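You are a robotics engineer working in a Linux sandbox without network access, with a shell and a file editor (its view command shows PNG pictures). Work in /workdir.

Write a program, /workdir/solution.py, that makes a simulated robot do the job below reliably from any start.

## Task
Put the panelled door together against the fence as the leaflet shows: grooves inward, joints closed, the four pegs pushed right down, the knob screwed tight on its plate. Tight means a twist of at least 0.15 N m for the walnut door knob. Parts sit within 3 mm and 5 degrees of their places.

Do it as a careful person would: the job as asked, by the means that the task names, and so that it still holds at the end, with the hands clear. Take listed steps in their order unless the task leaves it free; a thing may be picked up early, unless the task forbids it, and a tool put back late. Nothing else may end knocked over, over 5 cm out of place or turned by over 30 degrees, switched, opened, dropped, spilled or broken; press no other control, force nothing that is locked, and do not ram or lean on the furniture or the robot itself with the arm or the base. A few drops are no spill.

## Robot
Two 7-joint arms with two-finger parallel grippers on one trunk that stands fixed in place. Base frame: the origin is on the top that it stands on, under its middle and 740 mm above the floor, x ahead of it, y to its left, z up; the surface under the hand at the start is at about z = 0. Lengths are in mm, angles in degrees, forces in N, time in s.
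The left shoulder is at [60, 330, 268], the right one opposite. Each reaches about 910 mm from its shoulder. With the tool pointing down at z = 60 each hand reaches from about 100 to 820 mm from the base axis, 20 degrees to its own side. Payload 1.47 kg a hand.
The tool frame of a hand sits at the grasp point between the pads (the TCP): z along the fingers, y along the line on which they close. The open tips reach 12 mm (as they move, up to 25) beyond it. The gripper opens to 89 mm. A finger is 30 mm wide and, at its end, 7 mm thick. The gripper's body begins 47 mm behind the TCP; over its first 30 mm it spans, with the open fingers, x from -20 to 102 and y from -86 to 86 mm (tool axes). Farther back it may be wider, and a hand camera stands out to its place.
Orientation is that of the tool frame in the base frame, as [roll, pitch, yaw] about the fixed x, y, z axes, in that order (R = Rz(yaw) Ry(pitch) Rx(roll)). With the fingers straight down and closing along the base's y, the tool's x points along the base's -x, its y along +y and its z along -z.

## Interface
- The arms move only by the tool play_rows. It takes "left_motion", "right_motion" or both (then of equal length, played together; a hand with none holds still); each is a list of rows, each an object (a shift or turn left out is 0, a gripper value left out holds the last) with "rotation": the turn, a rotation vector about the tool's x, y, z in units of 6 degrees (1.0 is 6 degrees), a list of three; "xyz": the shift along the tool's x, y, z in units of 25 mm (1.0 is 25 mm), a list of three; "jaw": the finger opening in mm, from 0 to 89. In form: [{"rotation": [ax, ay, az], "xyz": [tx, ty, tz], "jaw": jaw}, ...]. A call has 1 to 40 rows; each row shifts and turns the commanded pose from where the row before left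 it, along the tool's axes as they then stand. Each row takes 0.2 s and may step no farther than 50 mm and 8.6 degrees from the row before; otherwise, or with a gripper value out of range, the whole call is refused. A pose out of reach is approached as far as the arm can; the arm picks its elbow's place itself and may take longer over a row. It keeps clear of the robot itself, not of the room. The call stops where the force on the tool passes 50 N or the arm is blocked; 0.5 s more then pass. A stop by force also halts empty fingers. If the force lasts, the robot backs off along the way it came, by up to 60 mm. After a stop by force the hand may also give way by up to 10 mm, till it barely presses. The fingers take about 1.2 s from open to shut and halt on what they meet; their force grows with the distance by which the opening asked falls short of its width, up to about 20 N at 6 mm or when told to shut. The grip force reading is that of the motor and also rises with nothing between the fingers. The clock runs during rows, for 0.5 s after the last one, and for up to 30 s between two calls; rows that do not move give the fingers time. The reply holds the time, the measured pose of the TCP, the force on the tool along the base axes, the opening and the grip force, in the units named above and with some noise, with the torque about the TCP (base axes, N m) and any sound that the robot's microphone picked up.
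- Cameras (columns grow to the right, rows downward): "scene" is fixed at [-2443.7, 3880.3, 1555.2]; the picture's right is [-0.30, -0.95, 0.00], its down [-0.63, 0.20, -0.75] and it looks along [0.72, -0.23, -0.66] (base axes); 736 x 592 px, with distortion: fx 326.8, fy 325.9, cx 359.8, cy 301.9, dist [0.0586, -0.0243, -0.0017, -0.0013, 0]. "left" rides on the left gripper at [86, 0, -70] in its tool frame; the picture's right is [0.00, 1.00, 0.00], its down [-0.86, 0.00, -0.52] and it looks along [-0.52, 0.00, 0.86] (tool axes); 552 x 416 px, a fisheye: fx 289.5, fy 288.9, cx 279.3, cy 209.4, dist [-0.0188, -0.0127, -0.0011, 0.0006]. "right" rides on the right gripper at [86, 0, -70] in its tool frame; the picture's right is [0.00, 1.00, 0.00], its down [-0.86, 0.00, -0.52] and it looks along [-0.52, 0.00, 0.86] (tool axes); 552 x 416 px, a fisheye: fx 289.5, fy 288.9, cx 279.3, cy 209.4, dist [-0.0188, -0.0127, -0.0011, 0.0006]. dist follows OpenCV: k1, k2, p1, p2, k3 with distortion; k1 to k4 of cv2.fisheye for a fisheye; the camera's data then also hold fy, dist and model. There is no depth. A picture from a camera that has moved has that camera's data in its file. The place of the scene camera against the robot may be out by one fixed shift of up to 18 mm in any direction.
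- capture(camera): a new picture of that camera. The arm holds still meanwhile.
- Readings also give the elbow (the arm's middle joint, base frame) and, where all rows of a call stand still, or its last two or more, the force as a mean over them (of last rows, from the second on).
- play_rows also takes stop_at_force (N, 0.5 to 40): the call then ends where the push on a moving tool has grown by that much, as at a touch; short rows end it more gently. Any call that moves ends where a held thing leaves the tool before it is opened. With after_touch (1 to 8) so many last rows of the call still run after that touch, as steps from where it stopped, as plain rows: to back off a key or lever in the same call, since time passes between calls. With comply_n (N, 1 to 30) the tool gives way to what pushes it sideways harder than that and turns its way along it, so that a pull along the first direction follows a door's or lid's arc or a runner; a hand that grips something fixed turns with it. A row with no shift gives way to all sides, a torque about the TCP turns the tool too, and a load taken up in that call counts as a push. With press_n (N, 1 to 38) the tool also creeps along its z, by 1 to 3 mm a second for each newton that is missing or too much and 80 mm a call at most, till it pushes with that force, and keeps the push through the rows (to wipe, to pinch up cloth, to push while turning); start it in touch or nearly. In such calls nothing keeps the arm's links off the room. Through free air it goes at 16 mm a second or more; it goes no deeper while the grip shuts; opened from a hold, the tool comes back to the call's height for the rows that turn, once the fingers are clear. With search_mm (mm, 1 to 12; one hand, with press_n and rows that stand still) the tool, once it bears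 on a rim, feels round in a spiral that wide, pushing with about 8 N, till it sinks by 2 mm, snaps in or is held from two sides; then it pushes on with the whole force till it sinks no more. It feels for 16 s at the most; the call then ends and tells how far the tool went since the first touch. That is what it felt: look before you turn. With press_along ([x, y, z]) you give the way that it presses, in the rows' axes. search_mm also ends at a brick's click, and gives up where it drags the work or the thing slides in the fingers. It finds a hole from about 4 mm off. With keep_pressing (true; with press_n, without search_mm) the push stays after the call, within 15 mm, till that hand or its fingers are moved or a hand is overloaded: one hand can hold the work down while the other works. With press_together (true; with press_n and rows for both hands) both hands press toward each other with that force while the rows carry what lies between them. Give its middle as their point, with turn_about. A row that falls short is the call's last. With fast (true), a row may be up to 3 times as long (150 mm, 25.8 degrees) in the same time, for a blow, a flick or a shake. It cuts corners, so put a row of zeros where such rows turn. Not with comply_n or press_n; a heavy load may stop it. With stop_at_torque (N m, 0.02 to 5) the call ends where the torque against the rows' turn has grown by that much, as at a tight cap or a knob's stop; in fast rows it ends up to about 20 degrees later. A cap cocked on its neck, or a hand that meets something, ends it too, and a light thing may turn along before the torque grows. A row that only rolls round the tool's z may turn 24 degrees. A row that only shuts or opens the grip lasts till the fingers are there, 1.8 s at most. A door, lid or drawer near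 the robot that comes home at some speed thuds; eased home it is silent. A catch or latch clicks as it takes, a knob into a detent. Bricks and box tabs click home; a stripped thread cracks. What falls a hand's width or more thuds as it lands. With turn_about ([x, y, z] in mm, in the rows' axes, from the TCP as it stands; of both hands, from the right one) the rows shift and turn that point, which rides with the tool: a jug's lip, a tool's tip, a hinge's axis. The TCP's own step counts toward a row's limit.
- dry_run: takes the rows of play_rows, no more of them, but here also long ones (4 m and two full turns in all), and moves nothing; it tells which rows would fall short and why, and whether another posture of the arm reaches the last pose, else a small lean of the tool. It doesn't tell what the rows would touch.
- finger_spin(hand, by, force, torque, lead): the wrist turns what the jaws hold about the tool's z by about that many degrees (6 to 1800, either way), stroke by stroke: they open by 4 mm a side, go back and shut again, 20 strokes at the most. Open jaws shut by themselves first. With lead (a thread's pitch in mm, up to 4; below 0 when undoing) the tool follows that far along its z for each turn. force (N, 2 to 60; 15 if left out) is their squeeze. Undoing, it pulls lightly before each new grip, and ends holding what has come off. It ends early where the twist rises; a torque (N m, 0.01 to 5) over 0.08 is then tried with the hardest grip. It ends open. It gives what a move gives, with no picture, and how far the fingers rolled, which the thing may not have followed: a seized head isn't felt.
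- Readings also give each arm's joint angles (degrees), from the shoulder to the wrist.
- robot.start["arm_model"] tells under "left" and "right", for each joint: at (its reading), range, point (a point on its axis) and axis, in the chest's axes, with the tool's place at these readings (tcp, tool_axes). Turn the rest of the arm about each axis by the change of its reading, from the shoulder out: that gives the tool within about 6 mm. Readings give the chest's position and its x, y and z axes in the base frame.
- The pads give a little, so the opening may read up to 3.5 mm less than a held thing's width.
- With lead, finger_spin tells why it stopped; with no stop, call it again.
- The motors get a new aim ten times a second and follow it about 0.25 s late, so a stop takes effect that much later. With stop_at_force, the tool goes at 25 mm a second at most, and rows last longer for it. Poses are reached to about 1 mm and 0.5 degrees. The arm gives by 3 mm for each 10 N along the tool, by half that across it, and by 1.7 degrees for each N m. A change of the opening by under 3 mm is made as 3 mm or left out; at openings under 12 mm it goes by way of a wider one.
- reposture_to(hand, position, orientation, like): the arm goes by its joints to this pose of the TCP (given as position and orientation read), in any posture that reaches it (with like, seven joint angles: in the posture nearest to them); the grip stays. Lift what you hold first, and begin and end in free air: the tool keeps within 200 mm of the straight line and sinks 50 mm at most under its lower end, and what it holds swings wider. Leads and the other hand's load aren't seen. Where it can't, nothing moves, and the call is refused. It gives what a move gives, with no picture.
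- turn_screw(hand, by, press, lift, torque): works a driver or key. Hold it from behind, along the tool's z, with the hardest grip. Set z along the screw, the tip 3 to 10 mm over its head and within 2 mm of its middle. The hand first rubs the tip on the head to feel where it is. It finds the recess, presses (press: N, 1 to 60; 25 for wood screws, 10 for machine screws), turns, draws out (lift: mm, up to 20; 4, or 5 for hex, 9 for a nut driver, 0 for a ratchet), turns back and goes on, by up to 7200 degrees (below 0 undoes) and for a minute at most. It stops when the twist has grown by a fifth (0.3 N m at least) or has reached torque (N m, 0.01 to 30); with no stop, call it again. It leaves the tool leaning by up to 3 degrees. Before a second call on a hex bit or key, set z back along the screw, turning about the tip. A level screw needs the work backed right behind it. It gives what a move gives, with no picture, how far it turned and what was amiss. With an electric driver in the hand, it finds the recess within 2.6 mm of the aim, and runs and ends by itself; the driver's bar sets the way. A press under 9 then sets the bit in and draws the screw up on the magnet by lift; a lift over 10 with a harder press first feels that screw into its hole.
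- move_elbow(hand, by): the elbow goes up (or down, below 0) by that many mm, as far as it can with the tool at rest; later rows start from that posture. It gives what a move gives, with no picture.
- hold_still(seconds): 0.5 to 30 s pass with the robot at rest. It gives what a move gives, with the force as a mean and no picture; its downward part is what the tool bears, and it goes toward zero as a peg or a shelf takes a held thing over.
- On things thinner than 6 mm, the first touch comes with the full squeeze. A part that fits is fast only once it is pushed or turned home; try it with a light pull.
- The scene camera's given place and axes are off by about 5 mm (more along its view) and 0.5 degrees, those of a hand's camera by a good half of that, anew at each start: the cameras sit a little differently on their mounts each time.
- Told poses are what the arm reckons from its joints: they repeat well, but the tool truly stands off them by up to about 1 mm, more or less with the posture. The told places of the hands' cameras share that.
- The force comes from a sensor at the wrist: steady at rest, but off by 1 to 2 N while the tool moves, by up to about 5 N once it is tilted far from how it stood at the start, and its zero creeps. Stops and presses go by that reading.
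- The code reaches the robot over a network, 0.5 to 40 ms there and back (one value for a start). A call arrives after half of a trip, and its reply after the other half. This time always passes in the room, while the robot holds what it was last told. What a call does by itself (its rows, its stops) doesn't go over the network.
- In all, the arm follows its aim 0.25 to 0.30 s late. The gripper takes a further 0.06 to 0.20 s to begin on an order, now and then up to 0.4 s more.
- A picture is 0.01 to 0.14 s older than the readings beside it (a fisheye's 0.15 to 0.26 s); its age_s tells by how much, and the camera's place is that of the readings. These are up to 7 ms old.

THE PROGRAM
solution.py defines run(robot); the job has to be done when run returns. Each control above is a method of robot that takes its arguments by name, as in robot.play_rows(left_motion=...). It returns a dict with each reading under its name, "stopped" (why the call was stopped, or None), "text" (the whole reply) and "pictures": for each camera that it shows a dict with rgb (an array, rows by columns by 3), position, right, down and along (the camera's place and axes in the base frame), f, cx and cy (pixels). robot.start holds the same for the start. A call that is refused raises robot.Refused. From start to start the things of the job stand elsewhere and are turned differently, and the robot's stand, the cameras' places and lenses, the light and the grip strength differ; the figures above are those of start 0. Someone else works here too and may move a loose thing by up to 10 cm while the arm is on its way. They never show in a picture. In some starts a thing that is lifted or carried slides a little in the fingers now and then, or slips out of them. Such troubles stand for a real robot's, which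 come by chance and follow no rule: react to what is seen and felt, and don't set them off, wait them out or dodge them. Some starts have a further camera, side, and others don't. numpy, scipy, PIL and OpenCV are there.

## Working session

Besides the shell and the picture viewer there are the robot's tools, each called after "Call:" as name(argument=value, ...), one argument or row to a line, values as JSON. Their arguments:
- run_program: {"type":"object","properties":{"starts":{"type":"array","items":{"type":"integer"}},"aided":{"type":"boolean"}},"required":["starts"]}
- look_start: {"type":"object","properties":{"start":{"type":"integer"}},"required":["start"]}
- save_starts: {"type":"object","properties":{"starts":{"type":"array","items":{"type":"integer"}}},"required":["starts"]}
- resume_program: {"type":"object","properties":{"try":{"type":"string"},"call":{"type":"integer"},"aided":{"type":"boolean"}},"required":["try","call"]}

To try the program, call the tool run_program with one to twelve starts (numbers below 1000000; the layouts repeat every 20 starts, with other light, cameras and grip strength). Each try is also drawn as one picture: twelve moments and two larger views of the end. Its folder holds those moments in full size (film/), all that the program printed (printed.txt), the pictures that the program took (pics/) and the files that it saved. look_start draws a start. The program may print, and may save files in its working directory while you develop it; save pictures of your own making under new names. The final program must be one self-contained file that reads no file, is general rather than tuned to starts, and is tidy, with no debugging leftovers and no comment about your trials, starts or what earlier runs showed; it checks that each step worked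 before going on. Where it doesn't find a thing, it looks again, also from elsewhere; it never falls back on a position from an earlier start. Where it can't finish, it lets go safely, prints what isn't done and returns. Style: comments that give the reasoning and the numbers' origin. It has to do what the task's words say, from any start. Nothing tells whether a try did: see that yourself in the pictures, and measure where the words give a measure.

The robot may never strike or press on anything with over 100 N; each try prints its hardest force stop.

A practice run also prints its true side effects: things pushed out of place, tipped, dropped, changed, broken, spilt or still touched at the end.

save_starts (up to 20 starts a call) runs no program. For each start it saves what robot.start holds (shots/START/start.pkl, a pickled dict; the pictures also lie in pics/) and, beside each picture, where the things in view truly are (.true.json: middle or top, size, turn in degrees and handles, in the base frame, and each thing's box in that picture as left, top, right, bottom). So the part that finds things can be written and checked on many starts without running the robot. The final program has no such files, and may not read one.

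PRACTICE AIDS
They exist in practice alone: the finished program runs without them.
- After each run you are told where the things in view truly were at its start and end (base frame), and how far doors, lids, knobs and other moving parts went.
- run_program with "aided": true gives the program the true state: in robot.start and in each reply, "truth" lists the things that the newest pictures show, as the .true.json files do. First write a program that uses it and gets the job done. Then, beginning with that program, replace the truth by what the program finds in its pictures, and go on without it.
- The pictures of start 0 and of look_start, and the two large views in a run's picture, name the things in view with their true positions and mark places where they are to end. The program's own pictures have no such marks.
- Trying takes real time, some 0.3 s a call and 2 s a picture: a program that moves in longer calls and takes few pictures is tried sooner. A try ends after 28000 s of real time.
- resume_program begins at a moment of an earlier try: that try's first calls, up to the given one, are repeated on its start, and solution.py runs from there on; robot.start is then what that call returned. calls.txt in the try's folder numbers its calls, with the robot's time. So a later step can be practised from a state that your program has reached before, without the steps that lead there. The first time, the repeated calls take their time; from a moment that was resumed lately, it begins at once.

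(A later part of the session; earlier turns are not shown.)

Call:
run_program(
  starts=[80,82,83,84,85,87,89,91,93,96,97,98],
  aided=true,
)

```text
start 80: the program ran to its end; ended at 1400 s after 661 calls; force stops 0; side effects: none; picture: runs/031_start80/film.png
truly, at the start (base frame, mm): hinge stile middle [349.0, 282.0, 9.0], turned -10.0 degrees; knob stile middle [137.0, 156.0, 14.0], turned -160.0 degrees; end rail middle [183.0, 472.0, 9.0], turned -140.0 degrees; narrow rail middle [490.0, -368.0, 9.0], turned 108.0 degrees; end rail middle [575.0, 480.0, 9.0], turned 53.0 degrees; narrow rail middle [376.0, 63.0, 9.0], turned 4.0 degrees; maple panel middle [184.0, -112.0, 9.0], turned 27.0 degrees; maple panel middle [192.0, -272.0, 9.0], turned -144.0 degrees; maple panel middle [341.0, -458.0, 9.0], turned -18.0 degrees; walnut peg middle [408.0, 437.0, 23.0], turned -90.0 degrees; walnut peg middle [452.0, 437.0, 23.0], turned -90.0 degrees; walnut peg middle [408.0, 393.0, 23.0], turned -90.0 degrees; walnut peg middle [452.0, 393.0, 23.0], turned -90.0 degrees; brass knob plate middle [375.0, -360.0, 12.0], turned -90.0 degrees; walnut door knob middle [288.0, -202.0, 14.0], turned -89.0 degrees; door leaflet middle [583.0, 0.0, 133.0], turned -90.0 degrees
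truly, at the end (base frame, mm): hinge stile middle [422.0, 39.0, 9.0], turned 90.0 degrees; knob stile middle [278.0, 40.0, 14.0], turned -90.0 degrees; end rail middle [350.0, -73.0, 9.0], turned 0.0 degrees; narrow rail middle [350.0, 4.0, 9.0], turned 180.0 degrees; end rail middle [350.0, 153.0, 9.0], turned -180.0 degrees; narrow rail middle [350.0, 75.0, 9.0], turned 0.0 degrees; maple panel middle [350.0, 111.0, 9.0], turned 0.0 degrees; maple panel middle [351.0, 40.0, 9.0], turned 180.0 degrees; maple panel middle [350.0, -31.0, 9.0], turned 0.0 degrees; walnut peg middle [418.0, 152.0, 19.0], turned -120.0 degrees; walnut peg middle [282.0, -73.0, 19.0], turned -75.0 degrees; walnut peg middle [418.0, -74.0, 19.0], turned -149.0 degrees; walnut peg middle [282.0, 153.0, 19.0], turned -105.0 degrees; brass knob plate middle [276.0, 40.0, 20.0], turned -90.0 degrees; walnut door knob middle [275.0, 40.0, 36.0], turned 85.0 degrees; door leaflet middle [583.0, 0.0, 133.0], turned -90.0 degrees
Looking again: the hinge stile has slipped out.
  at call 54 step 0
Looking again: the end rail is not where it was.
  at call 142 step 1
Looking again: the end rail has slipped out.
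  at call 174 step 1
Looking again: the end rail lay askew.
  at call 225 step 1
Looking again: the panel has slipped out.
  at call 334 step 4
Looking again: the narrow rail has slipped out.
  at call 395 step 5
The door is together.
real 2053

start 82: the program ran to its end; ended at 1047 s after 464 calls; force stops 0; side effects: none; picture: runs/031_start82/film.png
truly, at the start (base frame, mm): hinge stile middle [338.0, 83.0, 9.0], turned 2.0 degrees; knob stile middle [427.0, 165.0, 14.0], turned 6.0 degrees; end rail middle [304.0, 4.0, 9.0], turned 8.0 degrees; narrow rail middle [270.0, -127.0, 9.0], turned 40.0 degrees; end rail middle [347.0, 308.0, 9.0], turned 103.0 degrees; narrow rail middle [377.0, -276.0, 9.0], turned -135.0 degrees; maple panel middle [195.0, -253.0, 9.0], turned 87.0 degrees; maple panel middle [330.0, -380.0, 9.0], turned -8.0 degrees; maple panel middle [355.0, -617.0, 9.0], turned -177.0 degrees; walnut peg middle [458.0, 287.0, 23.0], turned -90.0 degrees; walnut peg middle [502.0, 287.0, 23.0], turned -90.0 degrees; walnut peg middle [458.0, 243.0, 23.0], turned -90.0 degrees; walnut peg middle [502.0, 243.0, 23.0], turned -90.0 degrees; brass knob plate middle [425.0, -510.0, 12.0], turned -90.0 degrees; walnut door knob middle [476.0, -374.0, 14.0], turned -137.0 degrees; door leaflet middle [627.0, -152.0, 133.0], turned -89.0 degrees
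truly, at the end (base frame, mm): hinge stile middle [472.0, -110.0, 9.0], turned 90.0 degrees; knob stile middle [328.0, -110.0, 14.0], turned -90.0 degrees; end rail middle [400.0, 3.0, 9.0], turned -180.0 degrees; narrow rail middle [400.0, -145.0, 9.0], turned 0.0 degrees; end rail middle [400.0, -223.0, 9.0], turned 0.0 degrees; narrow rail middle [400.0, -74.0, 9.0], turned -180.0 degrees; maple panel middle [400.0, -110.0, 9.0], turned 180.0 degrees; maple panel middle [401.0, -39.0, 9.0], turned 0.0 degrees; maple panel middle [400.0, -181.0, 9.0], turned 180.0 degrees; walnut peg middle [468.0, 2.0, 19.0], turned -105.0 degrees; walnut peg middle [332.0, 4.0, 19.0], turned -105.0 degrees; walnut peg middle [332.0, -222.0, 19.0], turned -75.0 degrees; brass knob plate middle [326.0, -110.0, 20.0], turned -90.0 degrees; walnut door knob middle [325.0, -110.0, 36.0], turned 58.0 degrees; door leaflet middle [627.0, -152.0, 133.0], turned -89.0 degrees
Looking again: the knob is not where it was.
  at call 414 step 14
The door is together.
real 1651

start 83: the program ran to its end; ended at 1130 s after 524 calls; force stops 0; side effects: none; picture: runs/031_start83/film.png
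truly, at the start (base frame, mm): hinge stile middle [273.0, 269.0, 9.0], turned 177.0 degrees; knob stile middle [413.0, 72.0, 14.0], turned -1.0 degrees; end rail middle [409.0, -9.0, 9.0], turned -175.0 degrees; narrow rail middle [363.0, -134.0, 9.0], turned -101.0 degrees; end rail middle [263.0, -190.0, 9.0], turned 55.0 degrees; narrow rail middle [340.0, -344.0, 9.0], turned 132.0 degrees; maple panel middle [260.0, -445.0, 9.0], turned -4.0 degrees; maple panel middle [293.0, -556.0, 9.0], turned -126.0 degrees; maple panel middle [368.0, -735.0, 9.0], turned 108.0 degrees; walnut peg middle [458.0, 187.0, 23.0], turned -90.0 degrees; walnut peg middle [502.0, 187.0, 23.0], turned -90.0 degrees; walnut peg middle [458.0, 143.0, 23.0], turned -90.0 degrees; walnut peg middle [502.0, 143.0, 23.0], turned -90.0 degrees; brass knob plate middle [425.0, -610.0, 12.0], turned -90.0 degrees; walnut door knob middle [424.0, -478.0, 14.0], turned -161.0 degrees; door leaflet middle [619.0, -336.0, 133.0], turned -91.0 degrees
truly, at the end (base frame, mm): hinge stile middle [472.0, -209.0, 9.0], turned 90.0 degrees; knob stile middle [328.0, -210.0, 14.0], turned -90.0 degrees; end rail middle [400.0, -322.0, 9.0], turned 0.0 degrees; narrow rail middle [400.0, -244.0, 9.0], turned 180.0 degrees; end rail middle [400.0, -97.0, 9.0], turned 180.0 degrees; narrow rail middle [400.0, -173.0, 9.0], turned -180.0 degrees; maple panel middle [400.0, -138.0, 9.0], turned 0.0 degrees; maple panel middle [400.0, -209.0, 9.0], turned 180.0 degrees; maple panel middle [400.0, -280.0, 9.0], turned 180.0 degrees; walnut peg middle [468.0, -323.0, 19.0], turned -105.0 degrees; walnut peg middle [332.0, -323.0, 19.0], turned -105.0 degrees; walnut peg middle [468.0, -96.0, 19.0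], turned -75.0 degrees; walnut peg middle [332.0, -97.0, 19.0], turned -105.0 degrees; brass knob plate middle [326.0, -210.0, 20.0], turned -90.0 degrees; walnut door knob middle [325.0, -210.0, 36.0], turned -3.0 degrees; door leaflet middle [619.0, -336.0, 133.0], turned -91.0 degrees
Looking again: no clear way for the hand.
  at call 231 step 6
Looking again: the panel has slipped out.
  at call 266 step 6
The door is together.
real 1840

start 84: the program ran to its end; ended at 964 s after 425 calls; force stops 0; side effects: none; picture: runs/031_start84/film.png
truly, at the start (base frame, mm): hinge stile middle [302.0, -23.0, 9.0], turned 1.0 degrees; knob stile middle [470.0, 70.0, 14.0], turned 2.0 degrees; end rail middle [261.0, 165.0, 9.0], turned 53.0 degrees; narrow rail middle [399.0, -137.0, 9.0], turned -45.0 degrees; end rail middle [661.0, 208.0, 9.0], turned -125.0 degrees; narrow rail middle [622.0, -520.0, 9.0], turned 101.0 degrees; maple panel middle [262.0, -340.0, 9.0], turned 83.0 degrees; maple panel middle [208.0, -493.0, 9.0], turned 16.0 degrees; maple panel middle [342.0, -688.0, 9.0], turned 70.0 degrees; walnut peg middle [458.0, 187.0, 23.0], turned -90.0 degrees; walnut peg middle [502.0, 187.0, 23.0], turned -90.0 degrees; walnut peg middle [458.0, 143.0, 23.0], turned -90.0 degrees; walnut peg middle [502.0, 143.0, 23.0], turned -90.0 degrees; brass knob plate middle [425.0, -610.0, 12.0], turned -90.0 degrees; walnut door knob middle [370.0, -344.0, 14.0], turned 165.0 degrees; door leaflet middle [641.0, -221.0, 133.0], turned -91.0 degrees
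truly, at the end (base frame, mm): hinge stile middle [472.0, -209.0, 9.0], turned 90.0 degrees; knob stile middle [328.0, -209.0, 14.0], turned -90.0 degrees; end rail middle [400.0, -97.0, 9.0], turned 180.0 degrees; narrow rail middle [400.0, -245.0, 9.0], turned -180.0 degrees; end rail middle [400.0, -322.0, 9.0], turned 0.0 degrees; narrow rail middle [400.0, -174.0, 9.0], turned -180.0 degrees; maple panel middle [400.0, -138.0, 9.0], turned -180.0 degrees; maple panel middle [400.0, -210.0, 9.0], turned 0.0 degrees; maple panel middle [400.0, -281.0, 9.0], turned 0.0 degrees; walnut peg middle [468.0, -323.0, 19.0], turned -105.0 degrees; walnut peg middle [332.0, -322.0, 19.0], turned -105.0 degrees; walnut peg middle [468.0, -97.0, 19.0], turned -105.0 degrees; walnut peg middle [332.0, -97.0, 19.0], turned -75.0 degrees; brass knob plate middle [326.0, -209.0, 20.0], turned -90.0 degrees; walnut door knob middle [325.0, -209.0, 36.0], turned -37.0 degrees; door leaflet middle [641.0, -221.0, 133.0], turned -91.0 degrees
The door is together.
real 1615

start 85: the program ran to its end; ended at 996 s after 443 calls; force stops 0; side effects: none; picture: runs/031_start85/film.png
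truly, at the start (base frame, mm): hinge stile middle [256.0, -88.0, 9.0], turned 21.0 degrees; knob stile middle [364.0, 115.0, 14.0], turned -180.0 degrees; end rail middle [303.0, 49.0, 9.0], turned -3.0 degrees; narrow rail middle [400.0, -246.0, 9.0], turned 6.0 degrees; end rail middle [302.0, 253.0, 9.0], turned -54.0 degrees; narrow rail middle [391.0, -368.0, 9.0], turned -105.0 degrees; maple panel middle [252.0, -243.0, 9.0], turned -115.0 degrees; maple panel middle [268.0, -429.0, 9.0], turned -13.0 degrees; maple panel middle [328.0, -622.0, 9.0], turned 29.0 degrees; walnut peg middle [458.0, 237.0, 23.0], turned -90.0 degrees; walnut peg middle [502.0, 237.0, 23.0], turned -90.0 degrees; walnut peg middle [458.0, 193.0, 23.0], turned -90.0 degrees; walnut peg middle [502.0, 193.0, 23.0], turned -90.0 degrees; brass knob plate middle [425.0, -560.0, 12.0], turned -90.0 degrees; walnut door knob middle [413.0, -477.0, 14.0], turned -71.0 degrees; door leaflet middle [631.0, -76.0, 133.0], turned -90.0 degrees
truly, at the end (base frame, mm): hinge stile middle [472.0, -159.0, 9.0], turned 90.0 degrees; knob stile middle [328.0, -160.0, 14.0], turned -90.0 degrees; end rail middle [400.0, -47.0, 9.0], turned -180.0 degrees; narrow rail middle [400.0, -123.0, 9.0], turned 0.0 degrees; end rail middle [400.0, -273.0, 9.0], turned 0.0 degrees; narrow rail middle [400.0, -194.0, 9.0], turned -180.0 degrees; maple panel middle [400.0, -88.0, 9.0], turned 0.0 degrees; maple panel middle [400.0, -159.0, 9.0], turned 0.0 degrees; maple panel middle [400.0, -230.0, 9.0], turned 0.0 degrees; walnut peg middle [468.0, -46.0, 19.0], turned -75.0 degrees; walnut peg middle [332.0, -273.0, 19.0], turned -105.0 degrees; walnut peg middle [468.0, -273.0, 19.0], turned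 -105.0 degrees; walnut peg middle [332.0, -47.0, 19.0], turned -105.0 degrees; brass knob plate middle [326.0, -160.0, 20.0], turned -89.0 degrees; walnut door knob middle [325.0, -160.0, 36.0], turned 88.0 degrees; door leaflet middle [631.0, -76.0, 133.0], turned -90.0 degrees
The door is together.
real 1554

start 87: the program ran to its end; ended at 1040 s after 464 calls; force stops 0; side effects: none; picture: runs/031_start87/film.png
truly, at the start (base frame, mm): hinge stile middle [609.0, 255.0, 9.0], turned -90.0 degrees; knob stile middle [181.0, 64.0, 14.0], turned -34.0 degrees; end rail middle [256.0, 222.0, 9.0], turned 12.0 degrees; narrow rail middle [420.0, -128.0, 9.0], turned 16.0 degrees; end rail middle [375.0, 358.0, 9.0], turned 46.0 degrees; narrow rail middle [492.0, -463.0, 9.0], turned 132.0 degrees; maple panel middle [347.0, -332.0, 9.0], turned -109.0 degrees; maple panel middle [291.0, -502.0, 9.0], turned 2.0 degrees; maple panel middle [323.0, -638.0, 9.0], turned -163.0 degrees; walnut peg middle [458.0, 237.0, 23.0], turned -90.0 degrees; walnut peg middle [502.0, 237.0, 23.0], turned -90.0 degrees; walnut peg middle [458.0, 193.0, 23.0], turned -90.0 degrees; walnut peg middle [502.0, 193.0, 23.0], turned -90.0 degrees; brass knob plate middle [425.0, -560.0, 12.0], turned -90.0 degrees; walnut door knob middle [388.0, -503.0, 14.0], turned 101.0 degrees; door leaflet middle [627.0, -119.0, 133.0], turned -87.0 degrees
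truly, at the end (base frame, mm): hinge stile middle [472.0, -160.0, 9.0], turned 90.0 degrees; knob stile middle [328.0, -160.0, 14.0], turned -90.0 degrees; end rail middle [400.0, -47.0, 9.0], turned -180.0 degrees; narrow rail middle [400.0, -124.0, 9.0], turned 0.0 degrees; end rail middle [400.0, -273.0, 9.0], turned 0.0 degrees; narrow rail middle [400.0, -196.0, 9.0], turned -180.0 degrees; maple panel middle [400.0, -88.0, 9.0], turned -180.0 degrees; maple panel middle [400.0, -160.0, 9.0], turned 0.0 degrees; maple panel middle [400.0, -231.0, 9.0], turned 180.0 degrees; walnut peg middle [468.0, -47.0, 19.0], turned -105.0 degrees; walnut peg middle [332.0, -273.0, 19.0], turned -76.0 degrees; walnut peg middle [468.0, -273.0, 19.0], turned -105.0 degrees; walnut peg middle [332.0, -47.0, 19.0], turned -75.0 degrees; brass knob plate middle [325.0, -160.0, 20.0], turned -90.0 degrees; walnut door knob middle [325.0, -160.0, 36.0], turned -97.0 degrees; door leaflet middle [627.0, -119.0, 133.0], turned -87.0 degrees
Looking again: the fingers came down on something at the narrow rail.
  at call 199 step 5
The door is together.
real 1648

start 89: the program ran to its end; ended at 986 s after 448 calls; force stops 0; side effects: none; picture: runs/031_start89/film.png
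truly, at the start (base frame, mm): hinge stile middle [185.0, 125.0, 9.0], turned -10.0 degrees; knob stile middle [155.0, 237.0, 14.0], turned -177.0 degrees; end rail middle [215.0, -27.0, 9.0], turned 152.0 degrees; narrow rail middle [370.0, -444.0, 9.0], turned 97.0 degrees; end rail middle [265.0, 339.0, 9.0], turned 30.0 degrees; narrow rail middle [263.0, -153.0, 9.0], turned 160.0 degrees; maple panel middle [248.0, -347.0, 9.0], turned -178.0 degrees; maple panel middle [193.0, -458.0, 9.0], turned 9.0 degrees; maple panel middle [216.0, -639.0, 9.0], turned -45.0 degrees; walnut peg middle [408.0, 237.0, 23.0], turned -90.0 degrees; walnut peg middle [452.0, 237.0, 23.0], turned -90.0 degrees; walnut peg middle [408.0, 193.0, 23.0], turned -90.0 degrees; walnut peg middle [452.0, 193.0, 23.0], turned -90.0 degrees; brass knob plate middle [375.0, -560.0, 12.0], turned -90.0 degrees; walnut door knob middle [425.0, -362.0, 14.0], turned -25.0 degrees; door leaflet middle [587.0, -203.0, 133.0], turned -90.0 degrees
truly, at the end (base frame, mm): hinge stile middle [422.0, -159.0, 9.0], turned 90.0 degrees; knob stile middle [278.0, -159.0, 14.0], turned -90.0 degrees; end rail middle [350.0, -46.0, 9.0], turned 180.0 degrees; narrow rail middle [350.0, -124.0, 9.0], turned -180.0 degrees; end rail middle [350.0, -272.0, 9.0], turned 0.0 degrees; narrow rail middle [350.0, -196.0, 9.0], turned 0.0 degrees; maple panel middle [350.0, -89.0, 9.0], turned -180.0 degrees; maple panel middle [350.0, -231.0, 9.0], turned 0.0 degrees; maple panel middle [350.0, -160.0, 9.0], turned 0.0 degrees; walnut peg middle [418.0, -47.0, 19.0], turned -75.0 degrees; walnut peg middle [282.0, -272.0, 19.0], turned -73.0 degrees; walnut peg middle [418.0, -273.0, 19.0], turned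 -100.0 degrees; walnut peg middle [282.0, -46.0, 19.0], turned -75.0 degrees; brass knob plate middle [276.0, -158.0, 20.0], turned -89.0 degrees; walnut door knob middle [275.0, -159.0, 36.0], turned 145.0 degrees; door leaflet middle [587.0, -203.0, 133.0], turned -90.0 degrees
Looking again: the plate is not where it was.
  at call 402 step 13
The door is together.
real 1664

start 91: the program ran to its end; ended at 1011 s after 460 calls; force stops 0; side effects: none; picture: runs/031_start91/film.png
truly, at the start (base frame, mm): hinge stile middle [157.0, 80.0, 9.0], turned -100.0 degrees; knob stile middle [481.0, 178.0, 14.0], turned -9.0 degrees; end rail middle [253.0, 395.0, 9.0], turned -173.0 degrees; narrow rail middle [380.0, -249.0, 9.0], turned -5.0 degrees; end rail middle [615.0, 312.0, 9.0], turned 50.0 degrees; narrow rail middle [371.0, -75.0, 9.0], turned 62.0 degrees; maple panel middle [222.0, -246.0, 9.0], turned -35.0 degrees; maple panel middle [239.0, -408.0, 9.0], turned 13.0 degrees; maple panel middle [247.0, -535.0, 9.0], turned -5.0 degrees; walnut peg middle [458.0, 287.0, 23.0], turned -90.0 degrees; walnut peg middle [502.0, 287.0, 23.0], turned -90.0 degrees; walnut peg middle [458.0, 243.0, 23.0], turned -90.0 degrees; walnut peg middle [502.0, 243.0, 23.0], turned -90.0 degrees; brass knob plate middle [425.0, -510.0, 12.0], turned -90.0 degrees; walnut door knob middle [525.0, -447.0, 14.0], turned -22.0 degrees; door leaflet middle [632.0, -116.0, 133.0], turned -89.0 degrees
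truly, at the end (base frame, mm): hinge stile middle [472.0, -111.0, 9.0], turned 90.0 degrees; knob stile middle [328.0, -111.0, 14.0], turned -90.0 degrees; end rail middle [400.0, -224.0, 9.0], turned 0.0 degrees; narrow rail middle [400.0, -147.0, 9.0], turned 0.0 degrees; end rail middle [400.0, 2.0, 9.0], turned 180.0 degrees; narrow rail middle [400.0, -75.0, 9.0], turned 0.0 degrees; maple panel middle [401.0, -39.0, 9.0], turned 0.0 degrees; maple panel middle [400.0, -182.0, 9.0], turned 0.0 degrees; maple panel middle [401.0, -111.0, 9.0], turned 0.0 degrees; walnut peg middle [468.0, 2.0, 19.0], turned -106.0 degrees; walnut peg middle [332.0, 2.0, 19.0], turned -75.0 degrees; walnut peg middle [468.0, -224.0, 19.0], turned -135.0 degrees; walnut peg middle [332.0, -224.0, 19.0], turned -105.0 degrees; brass knob plate middle [326.0, -111.0, 20.0], turned -90.0 degrees; walnut door knob middle [325.0, -111.0, 36.0], turned 178.0 degrees; door leaflet middle [632.0, -116.0, 133.0], turned -89.0 degrees
Looking again: the knob stile is not where it was.
  at call 299 step 8
The door is together.
real 1617

start 93: the program ran to its end; ended at 1110 s after 507 calls; force stops 0; side effects: none; picture: runs/031_start93/film.png
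truly, at the start (base frame, mm): hinge stile middle [295.0, -41.0, 9.0], turned -18.0 degrees; knob stile middle [592.0, 392.0, 14.0], turned 168.0 degrees; end rail middle [278.0, 111.0, 9.0], turned 162.0 degrees; narrow rail middle [582.0, -397.0, 9.0], turned 98.0 degrees; end rail middle [323.0, 365.0, 9.0], turned -25.0 degrees; narrow rail middle [402.0, -240.0, 9.0], turned 102.0 degrees; maple panel middle [278.0, -183.0, 9.0], turned -68.0 degrees; maple panel middle [192.0, -362.0, 9.0], turned 65.0 degrees; maple panel middle [197.0, -512.0, 9.0], turned -140.0 degrees; walnut peg middle [458.0, 287.0, 23.0], turned -90.0 degrees; walnut peg middle [502.0, 287.0, 23.0], turned -90.0 degrees; walnut peg middle [458.0, 243.0, 23.0], turned -90.0 degrees; walnut peg middle [502.0, 243.0, 23.0], turned -90.0 degrees; brass knob plate middle [425.0, -510.0, 12.0], turned -90.0 degrees; walnut door knob middle [456.0, -454.0, 14.0], turned -170.0 degrees; door leaflet middle [635.0, -69.0, 133.0], turned -91.0 degrees
truly, at the end (base frame, mm): hinge stile middle [472.0, -110.0, 9.0], turned 90.0 degrees; knob stile middle [328.0, -110.0, 14.0], turned -90.0 degrees; end rail middle [400.0, 3.0, 9.0], turned -180.0 degrees; narrow rail middle [400.0, -144.0, 9.0], turned -180.0 degrees; end rail middle [400.0, -222.0, 9.0], turned 0.0 degrees; narrow rail middle [400.0, -73.0, 9.0], turned 0.0 degrees; maple panel middle [400.0, -37.0, 9.0], turned 0.0 degrees; maple panel middle [400.0, -108.0, 9.0], turned -180.0 degrees; maple panel middle [400.0, -180.0, 9.0], turned -180.0 degrees; walnut peg middle [468.0, 4.0, 19.0], turned -105.0 degrees; walnut peg middle [332.0, 3.0, 19.0], turned -75.0 degrees; walnut peg middle [468.0, -223.0, 19.0], turned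 -105.0 degrees; walnut peg middle [332.0, -223.0, 19.0], turned 105.0 degrees; brass knob plate middle [326.0, -110.0, 20.0], turned -90.0 degrees; walnut door knob middle [325.0, -110.0, 36.0], turned 22.0 degrees; door leaflet middle [635.0, -69.0, 133.0], turned -91.0 degrees
Looking again: the peg has slipped out.
  at call 397 step 12
The door is together.
real 1724

start 96: the program ran to its end; ended at 1030 s after 452 calls; force stops 0; side effects: none; picture: runs/031_start96/film.png
truly, at the start (base frame, mm): hinge stile middle [337.0, 20.0, 9.0], turned 8.0 degrees; knob stile middle [256.0, 255.0, 14.0], turned -171.0 degrees; end rail middle [640.0, 113.0, 9.0], turned 35.0 degrees; narrow rail middle [415.0, -423.0, 9.0], turned 165.0 degrees; end rail middle [375.0, -136.0, 9.0], turned -15.0 degrees; narrow rail middle [376.0, -269.0, 9.0], turned 64.0 degrees; maple panel middle [202.0, -303.0, 9.0], turned 175.0 degrees; maple panel middle [261.0, -456.0, 9.0], turned 21.0 degrees; maple panel middle [309.0, -633.0, 9.0], turned -119.0 degrees; walnut peg middle [458.0, 187.0, 23.0], turned -90.0 degrees; walnut peg middle [502.0, 187.0, 23.0], turned -90.0 degrees; walnut peg middle [458.0, 143.0, 23.0], turned -90.0 degrees; walnut peg middle [502.0, 143.0, 23.0], turned -90.0 degrees; brass knob plate middle [425.0, -610.0, 12.0], turned -90.0 degrees; walnut door knob middle [511.0, -421.0, 14.0], turned 165.0 degrees; door leaflet middle [641.0, -216.0, 133.0], turned -90.0 degrees
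truly, at the end (base frame, mm): hinge stile middle [472.0, -210.0, 9.0], turned 90.0 degrees; knob stile middle [328.0, -210.0, 14.0], turned -90.0 degrees; end rail middle [400.0, -97.0, 9.0], turned 180.0 degrees; narrow rail middle [400.0, -174.0, 9.0], turned -180.0 degrees; end rail middle [400.0, -322.0, 9.0], turned 0.0 degrees; narrow rail middle [400.0, -245.0, 9.0], turned 0.0 degrees; maple panel middle [400.0, -138.0, 9.0], turned -180.0 degrees; maple panel middle [400.0, -209.0, 9.0], turned 0.0 degrees; maple panel middle [400.0, -282.0, 9.0], turned 0.0 degrees; walnut peg middle [468.0, -323.0, 19.0], turned -75.0 degrees; walnut peg middle [332.0, -323.0, 19.0], turned -75.0 degrees; walnut peg middle [468.0, -97.0, 19.0], turned -105.0 degrees; walnut peg middle [332.0, -97.0, 19.0], turned -75.0 degrees; brass knob plate middle [326.0, -210.0, 20.0], turned -73.0 degrees; walnut door knob middle [325.0, -210.0, 36.0], turned -1.0 degrees; door leaflet middle [641.0, -216.0, 133.0], turned -90.0 degrees
Looking again: the plate is not in the fingers.
  at call 378 step 13
The door is together.
real 1653

start 97: the program ran to its end; ended at 1467 s after 678 calls; force stops 0; side effects: none; picture: runs/031_start97/film.png
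truly, at the start (base frame, mm): hinge stile middle [234.0, -12.0, 9.0], turned 4.0 degrees; knob stile middle [406.0, 75.0, 14.0], turned 1.0 degrees; end rail middle [257.0, -214.0, 9.0], turned 35.0 degrees; narrow rail middle [218.0, -96.0, 9.0], turned 169.0 degrees; end rail middle [268.0, 268.0, 9.0], turned -28.0 degrees; narrow rail middle [372.0, -716.0, 9.0], turned 153.0 degrees; maple panel middle [253.0, -333.0, 9.0], turned 15.0 degrees; maple panel middle [212.0, -476.0, 9.0], turned -164.0 degrees; walnut peg middle [358.0, 187.0, 23.0], turned -90.0 degrees; walnut peg middle [402.0, 187.0, 23.0], turned -90.0 degrees; walnut peg middle [358.0, 143.0, 23.0], turned -90.0 degrees; walnut peg middle [402.0, 143.0, 23.0], turned -90.0 degrees; brass knob plate middle [325.0, -610.0, 12.0], turned -90.0 degrees; walnut door knob middle [322.0, -485.0, 14.0], turned 33.0 degrees; door leaflet middle [537.0, -241.0, 133.0], turned -90.0 degrees
truly, at the end (base frame, mm): hinge stile middle [372.0, -210.0, 9.0], turned 90.0 degrees; knob stile middle [228.0, -209.0, 14.0], turned -90.0 degrees; end rail middle [300.0, -97.0, 9.0], turned -180.0 degrees; narrow rail middle [300.0, -173.0, 9.0], turned 180.0 degrees; end rail middle [300.0, -322.0, 9.0], turned 0.0 degrees; narrow rail middle [300.0, -244.0, 9.0], turned 179.0 degrees; maple panel middle [300.0, -138.0, 9.0], turned 180.0 degrees; maple panel middle [300.0, -280.0, 9.0], turned 179.0 degrees; maple panel middle [300.0, -209.0, 9.0], turned -1.0 degrees; walnut peg middle [368.0, -96.0, 19.0], turned -75.0 degrees; walnut peg middle [232.0, -322.0, 19.0], turned -135.0 degrees; walnut peg middle [369.0, -323.0, 19.0], turned -79.0 degrees; walnut peg middle [232.0, -96.0, 19.0], turned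 -105.0 degrees; brass knob plate middle [226.0, -209.0, 20.0], turned -30.0 degrees; walnut door knob middle [225.0, -209.0, 36.0], turned -166.0 degrees; door leaflet middle [537.0, -241.0, 133.0], turned -90.0 degrees
Looking again: the end rail has slipped out.
  at call 362 step 7
Looking again: the knob stile has slipped out.
  at call 423 step 8
Looking again: the knob stile has slipped out.
  at call 452 step 8
The door is together.
real 2261

start 98: the program ran to its end; ended at 1071 s after 487 calls; force stops 0; side effects: none; picture: runs/031_start98/film.png
truly, at the start (base frame, mm): hinge stile middle [137.0, -161.0, 9.0], turned -157.0 degrees; knob stile middle [183.0, 95.0, 14.0], turned 69.0 degrees; end rail middle [351.0, -10.0, 9.0], turned 78.0 degrees; narrow rail middle [366.0, -196.0, 9.0], turned -87.0 degrees; end rail middle [227.0, 299.0, 9.0], turned -179.0 degrees; narrow rail middle [475.0, -331.0, 9.0], turned 176.0 degrees; maple panel middle [246.0, -292.0, 9.0], turned -2.0 degrees; maple panel middle [255.0, -370.0, 9.0], turned 0.0 degrees; maple panel middle [258.0, -479.0, 9.0], turned -161.0 degrees; walnut peg middle [408.0, 337.0, 23.0], turned -90.0 degrees; walnut peg middle [452.0, 337.0, 23.0], turned -90.0 degrees; walnut peg middle [408.0, 293.0, 23.0], turned -90.0 degrees; walnut peg middle [452.0, 293.0, 23.0], turned -90.0 degrees; brass knob plate middle [375.0, -460.0, 12.0], turned -90.0 degrees; walnut door knob middle [418.0, -390.0, 14.0], turned 155.0 degrees; door leaflet middle [578.0, -38.0, 133.0], turned -88.0 degrees
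truly, at the end (base frame, mm): hinge stile middle [422.0, -60.0, 9.0], turned 90.0 degrees; knob stile middle [278.0, -61.0, 14.0], turned -90.0 degrees; end rail middle [350.0, 52.0, 9.0], turned -180.0 degrees; narrow rail middle [350.0, -24.0, 9.0], turned -180.0 degrees; end rail middle [350.0, -173.0, 9.0], turned 0.0 degrees; narrow rail middle [350.0, -95.0, 9.0], turned -180.0 degrees; maple panel middle [350.0, 11.0, 9.0], turned 0.0 degrees; maple panel middle [350.0, -60.0, 9.0], turned 0.0 degrees; maple panel middle [350.0, -131.0, 9.0], turned -180.0 degrees; walnut peg middle [418.0, 53.0, 19.0], turned -135.0 degrees; walnut peg middle [282.0, -173.0, 19.0], turned -103.0 degrees; walnut peg middle [418.0, -173.0, 19.0], turned -136.0 degrees; walnut peg middle [282.0, 52.0, 19.0], turned -75.0 degrees; brass knob plate middle [276.0, -60.0, 20.0], turned -60.0 degrees; walnut door knob middle [275.0, -61.0, 36.0], turned -40.0 degrees; door leaflet middle [578.0, -38.0, 133.0], turned -88.0 degrees
Looking again: the end rail has slipped out.
  at call 99 step 1
Looking again: the end rail has slipped out.
  at call 135 step 1
The door is together.
real 1729
```

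```bash
cd /workdir; ls; ls runs | tail -20; wc -l src/*; cat dev/mk.py; cat dev/lg.sh
```

```text
dev
pics
plot_layouts.py
runs
shots
solution.py
src
start0
v
030_start68
030_start69
030_start71
030_start73
030_start75
030_start76
030_start77
030_start78
031_start80
031_start82
031_start83
031_start84
031_start85
031_start87
031_start89
031_start91
031_start93
031_start96
031_start97
031_start98
   303 src/a_shapes.py
   208 src/b_view.py
   159 src/c_table.py
   126 src/d_arm.py
   339 src/e_bench.py
   323 src/f_handling.py
   419 src/g_door.py
  1877 total
# usage: mk.py [dev_main.py [state.pkl]]
import sys,glob,zlib,base64
s=''.join(open(f).read() for f in sorted(glob.glob('/workdir/src/*.py')))
if len(sys.argv)>1:
    st=base64.b64encode(zlib.compress(open(sys.argv[2],'rb').read())).decode() if len(sys.argv)>2 else ''
    s+='\n'+open('/workdir/dev/log.py').read()+open('/workdir/dev/harness.py').read()+f'STATE={st!r}\n'+open(sys.argv[1]).read()
open('/workdir/solution.py','w').write(s.rstrip('\n')+'\n')
compile(s,'solution.py','exec')
# lg.sh run from to : compact log between two call numbers
awk -v a=$2 -v b=$3 '/^#/{n=substr($1,2)+0} n>=a&&n<=b' runs/$1/log.txt | sed -e "s/{'stop_at_force': /{F/" -e 's/ o\[\([^,]*\), \([^,]*\), \([^]]*\)\]/ y\3/' -e 's/ T\[[^]]*\]//' -e 's/ J\[[^]]*\]//' -e 's/ play / /' -e 's/capture /cap /' -e 's/, /,/g' -e 's/  */ /g' ${4:+-e} ${4:+'s/ e\[[^]]*\]//'} | grep -v '^> measure' | cut -c1-${W:-150}
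```

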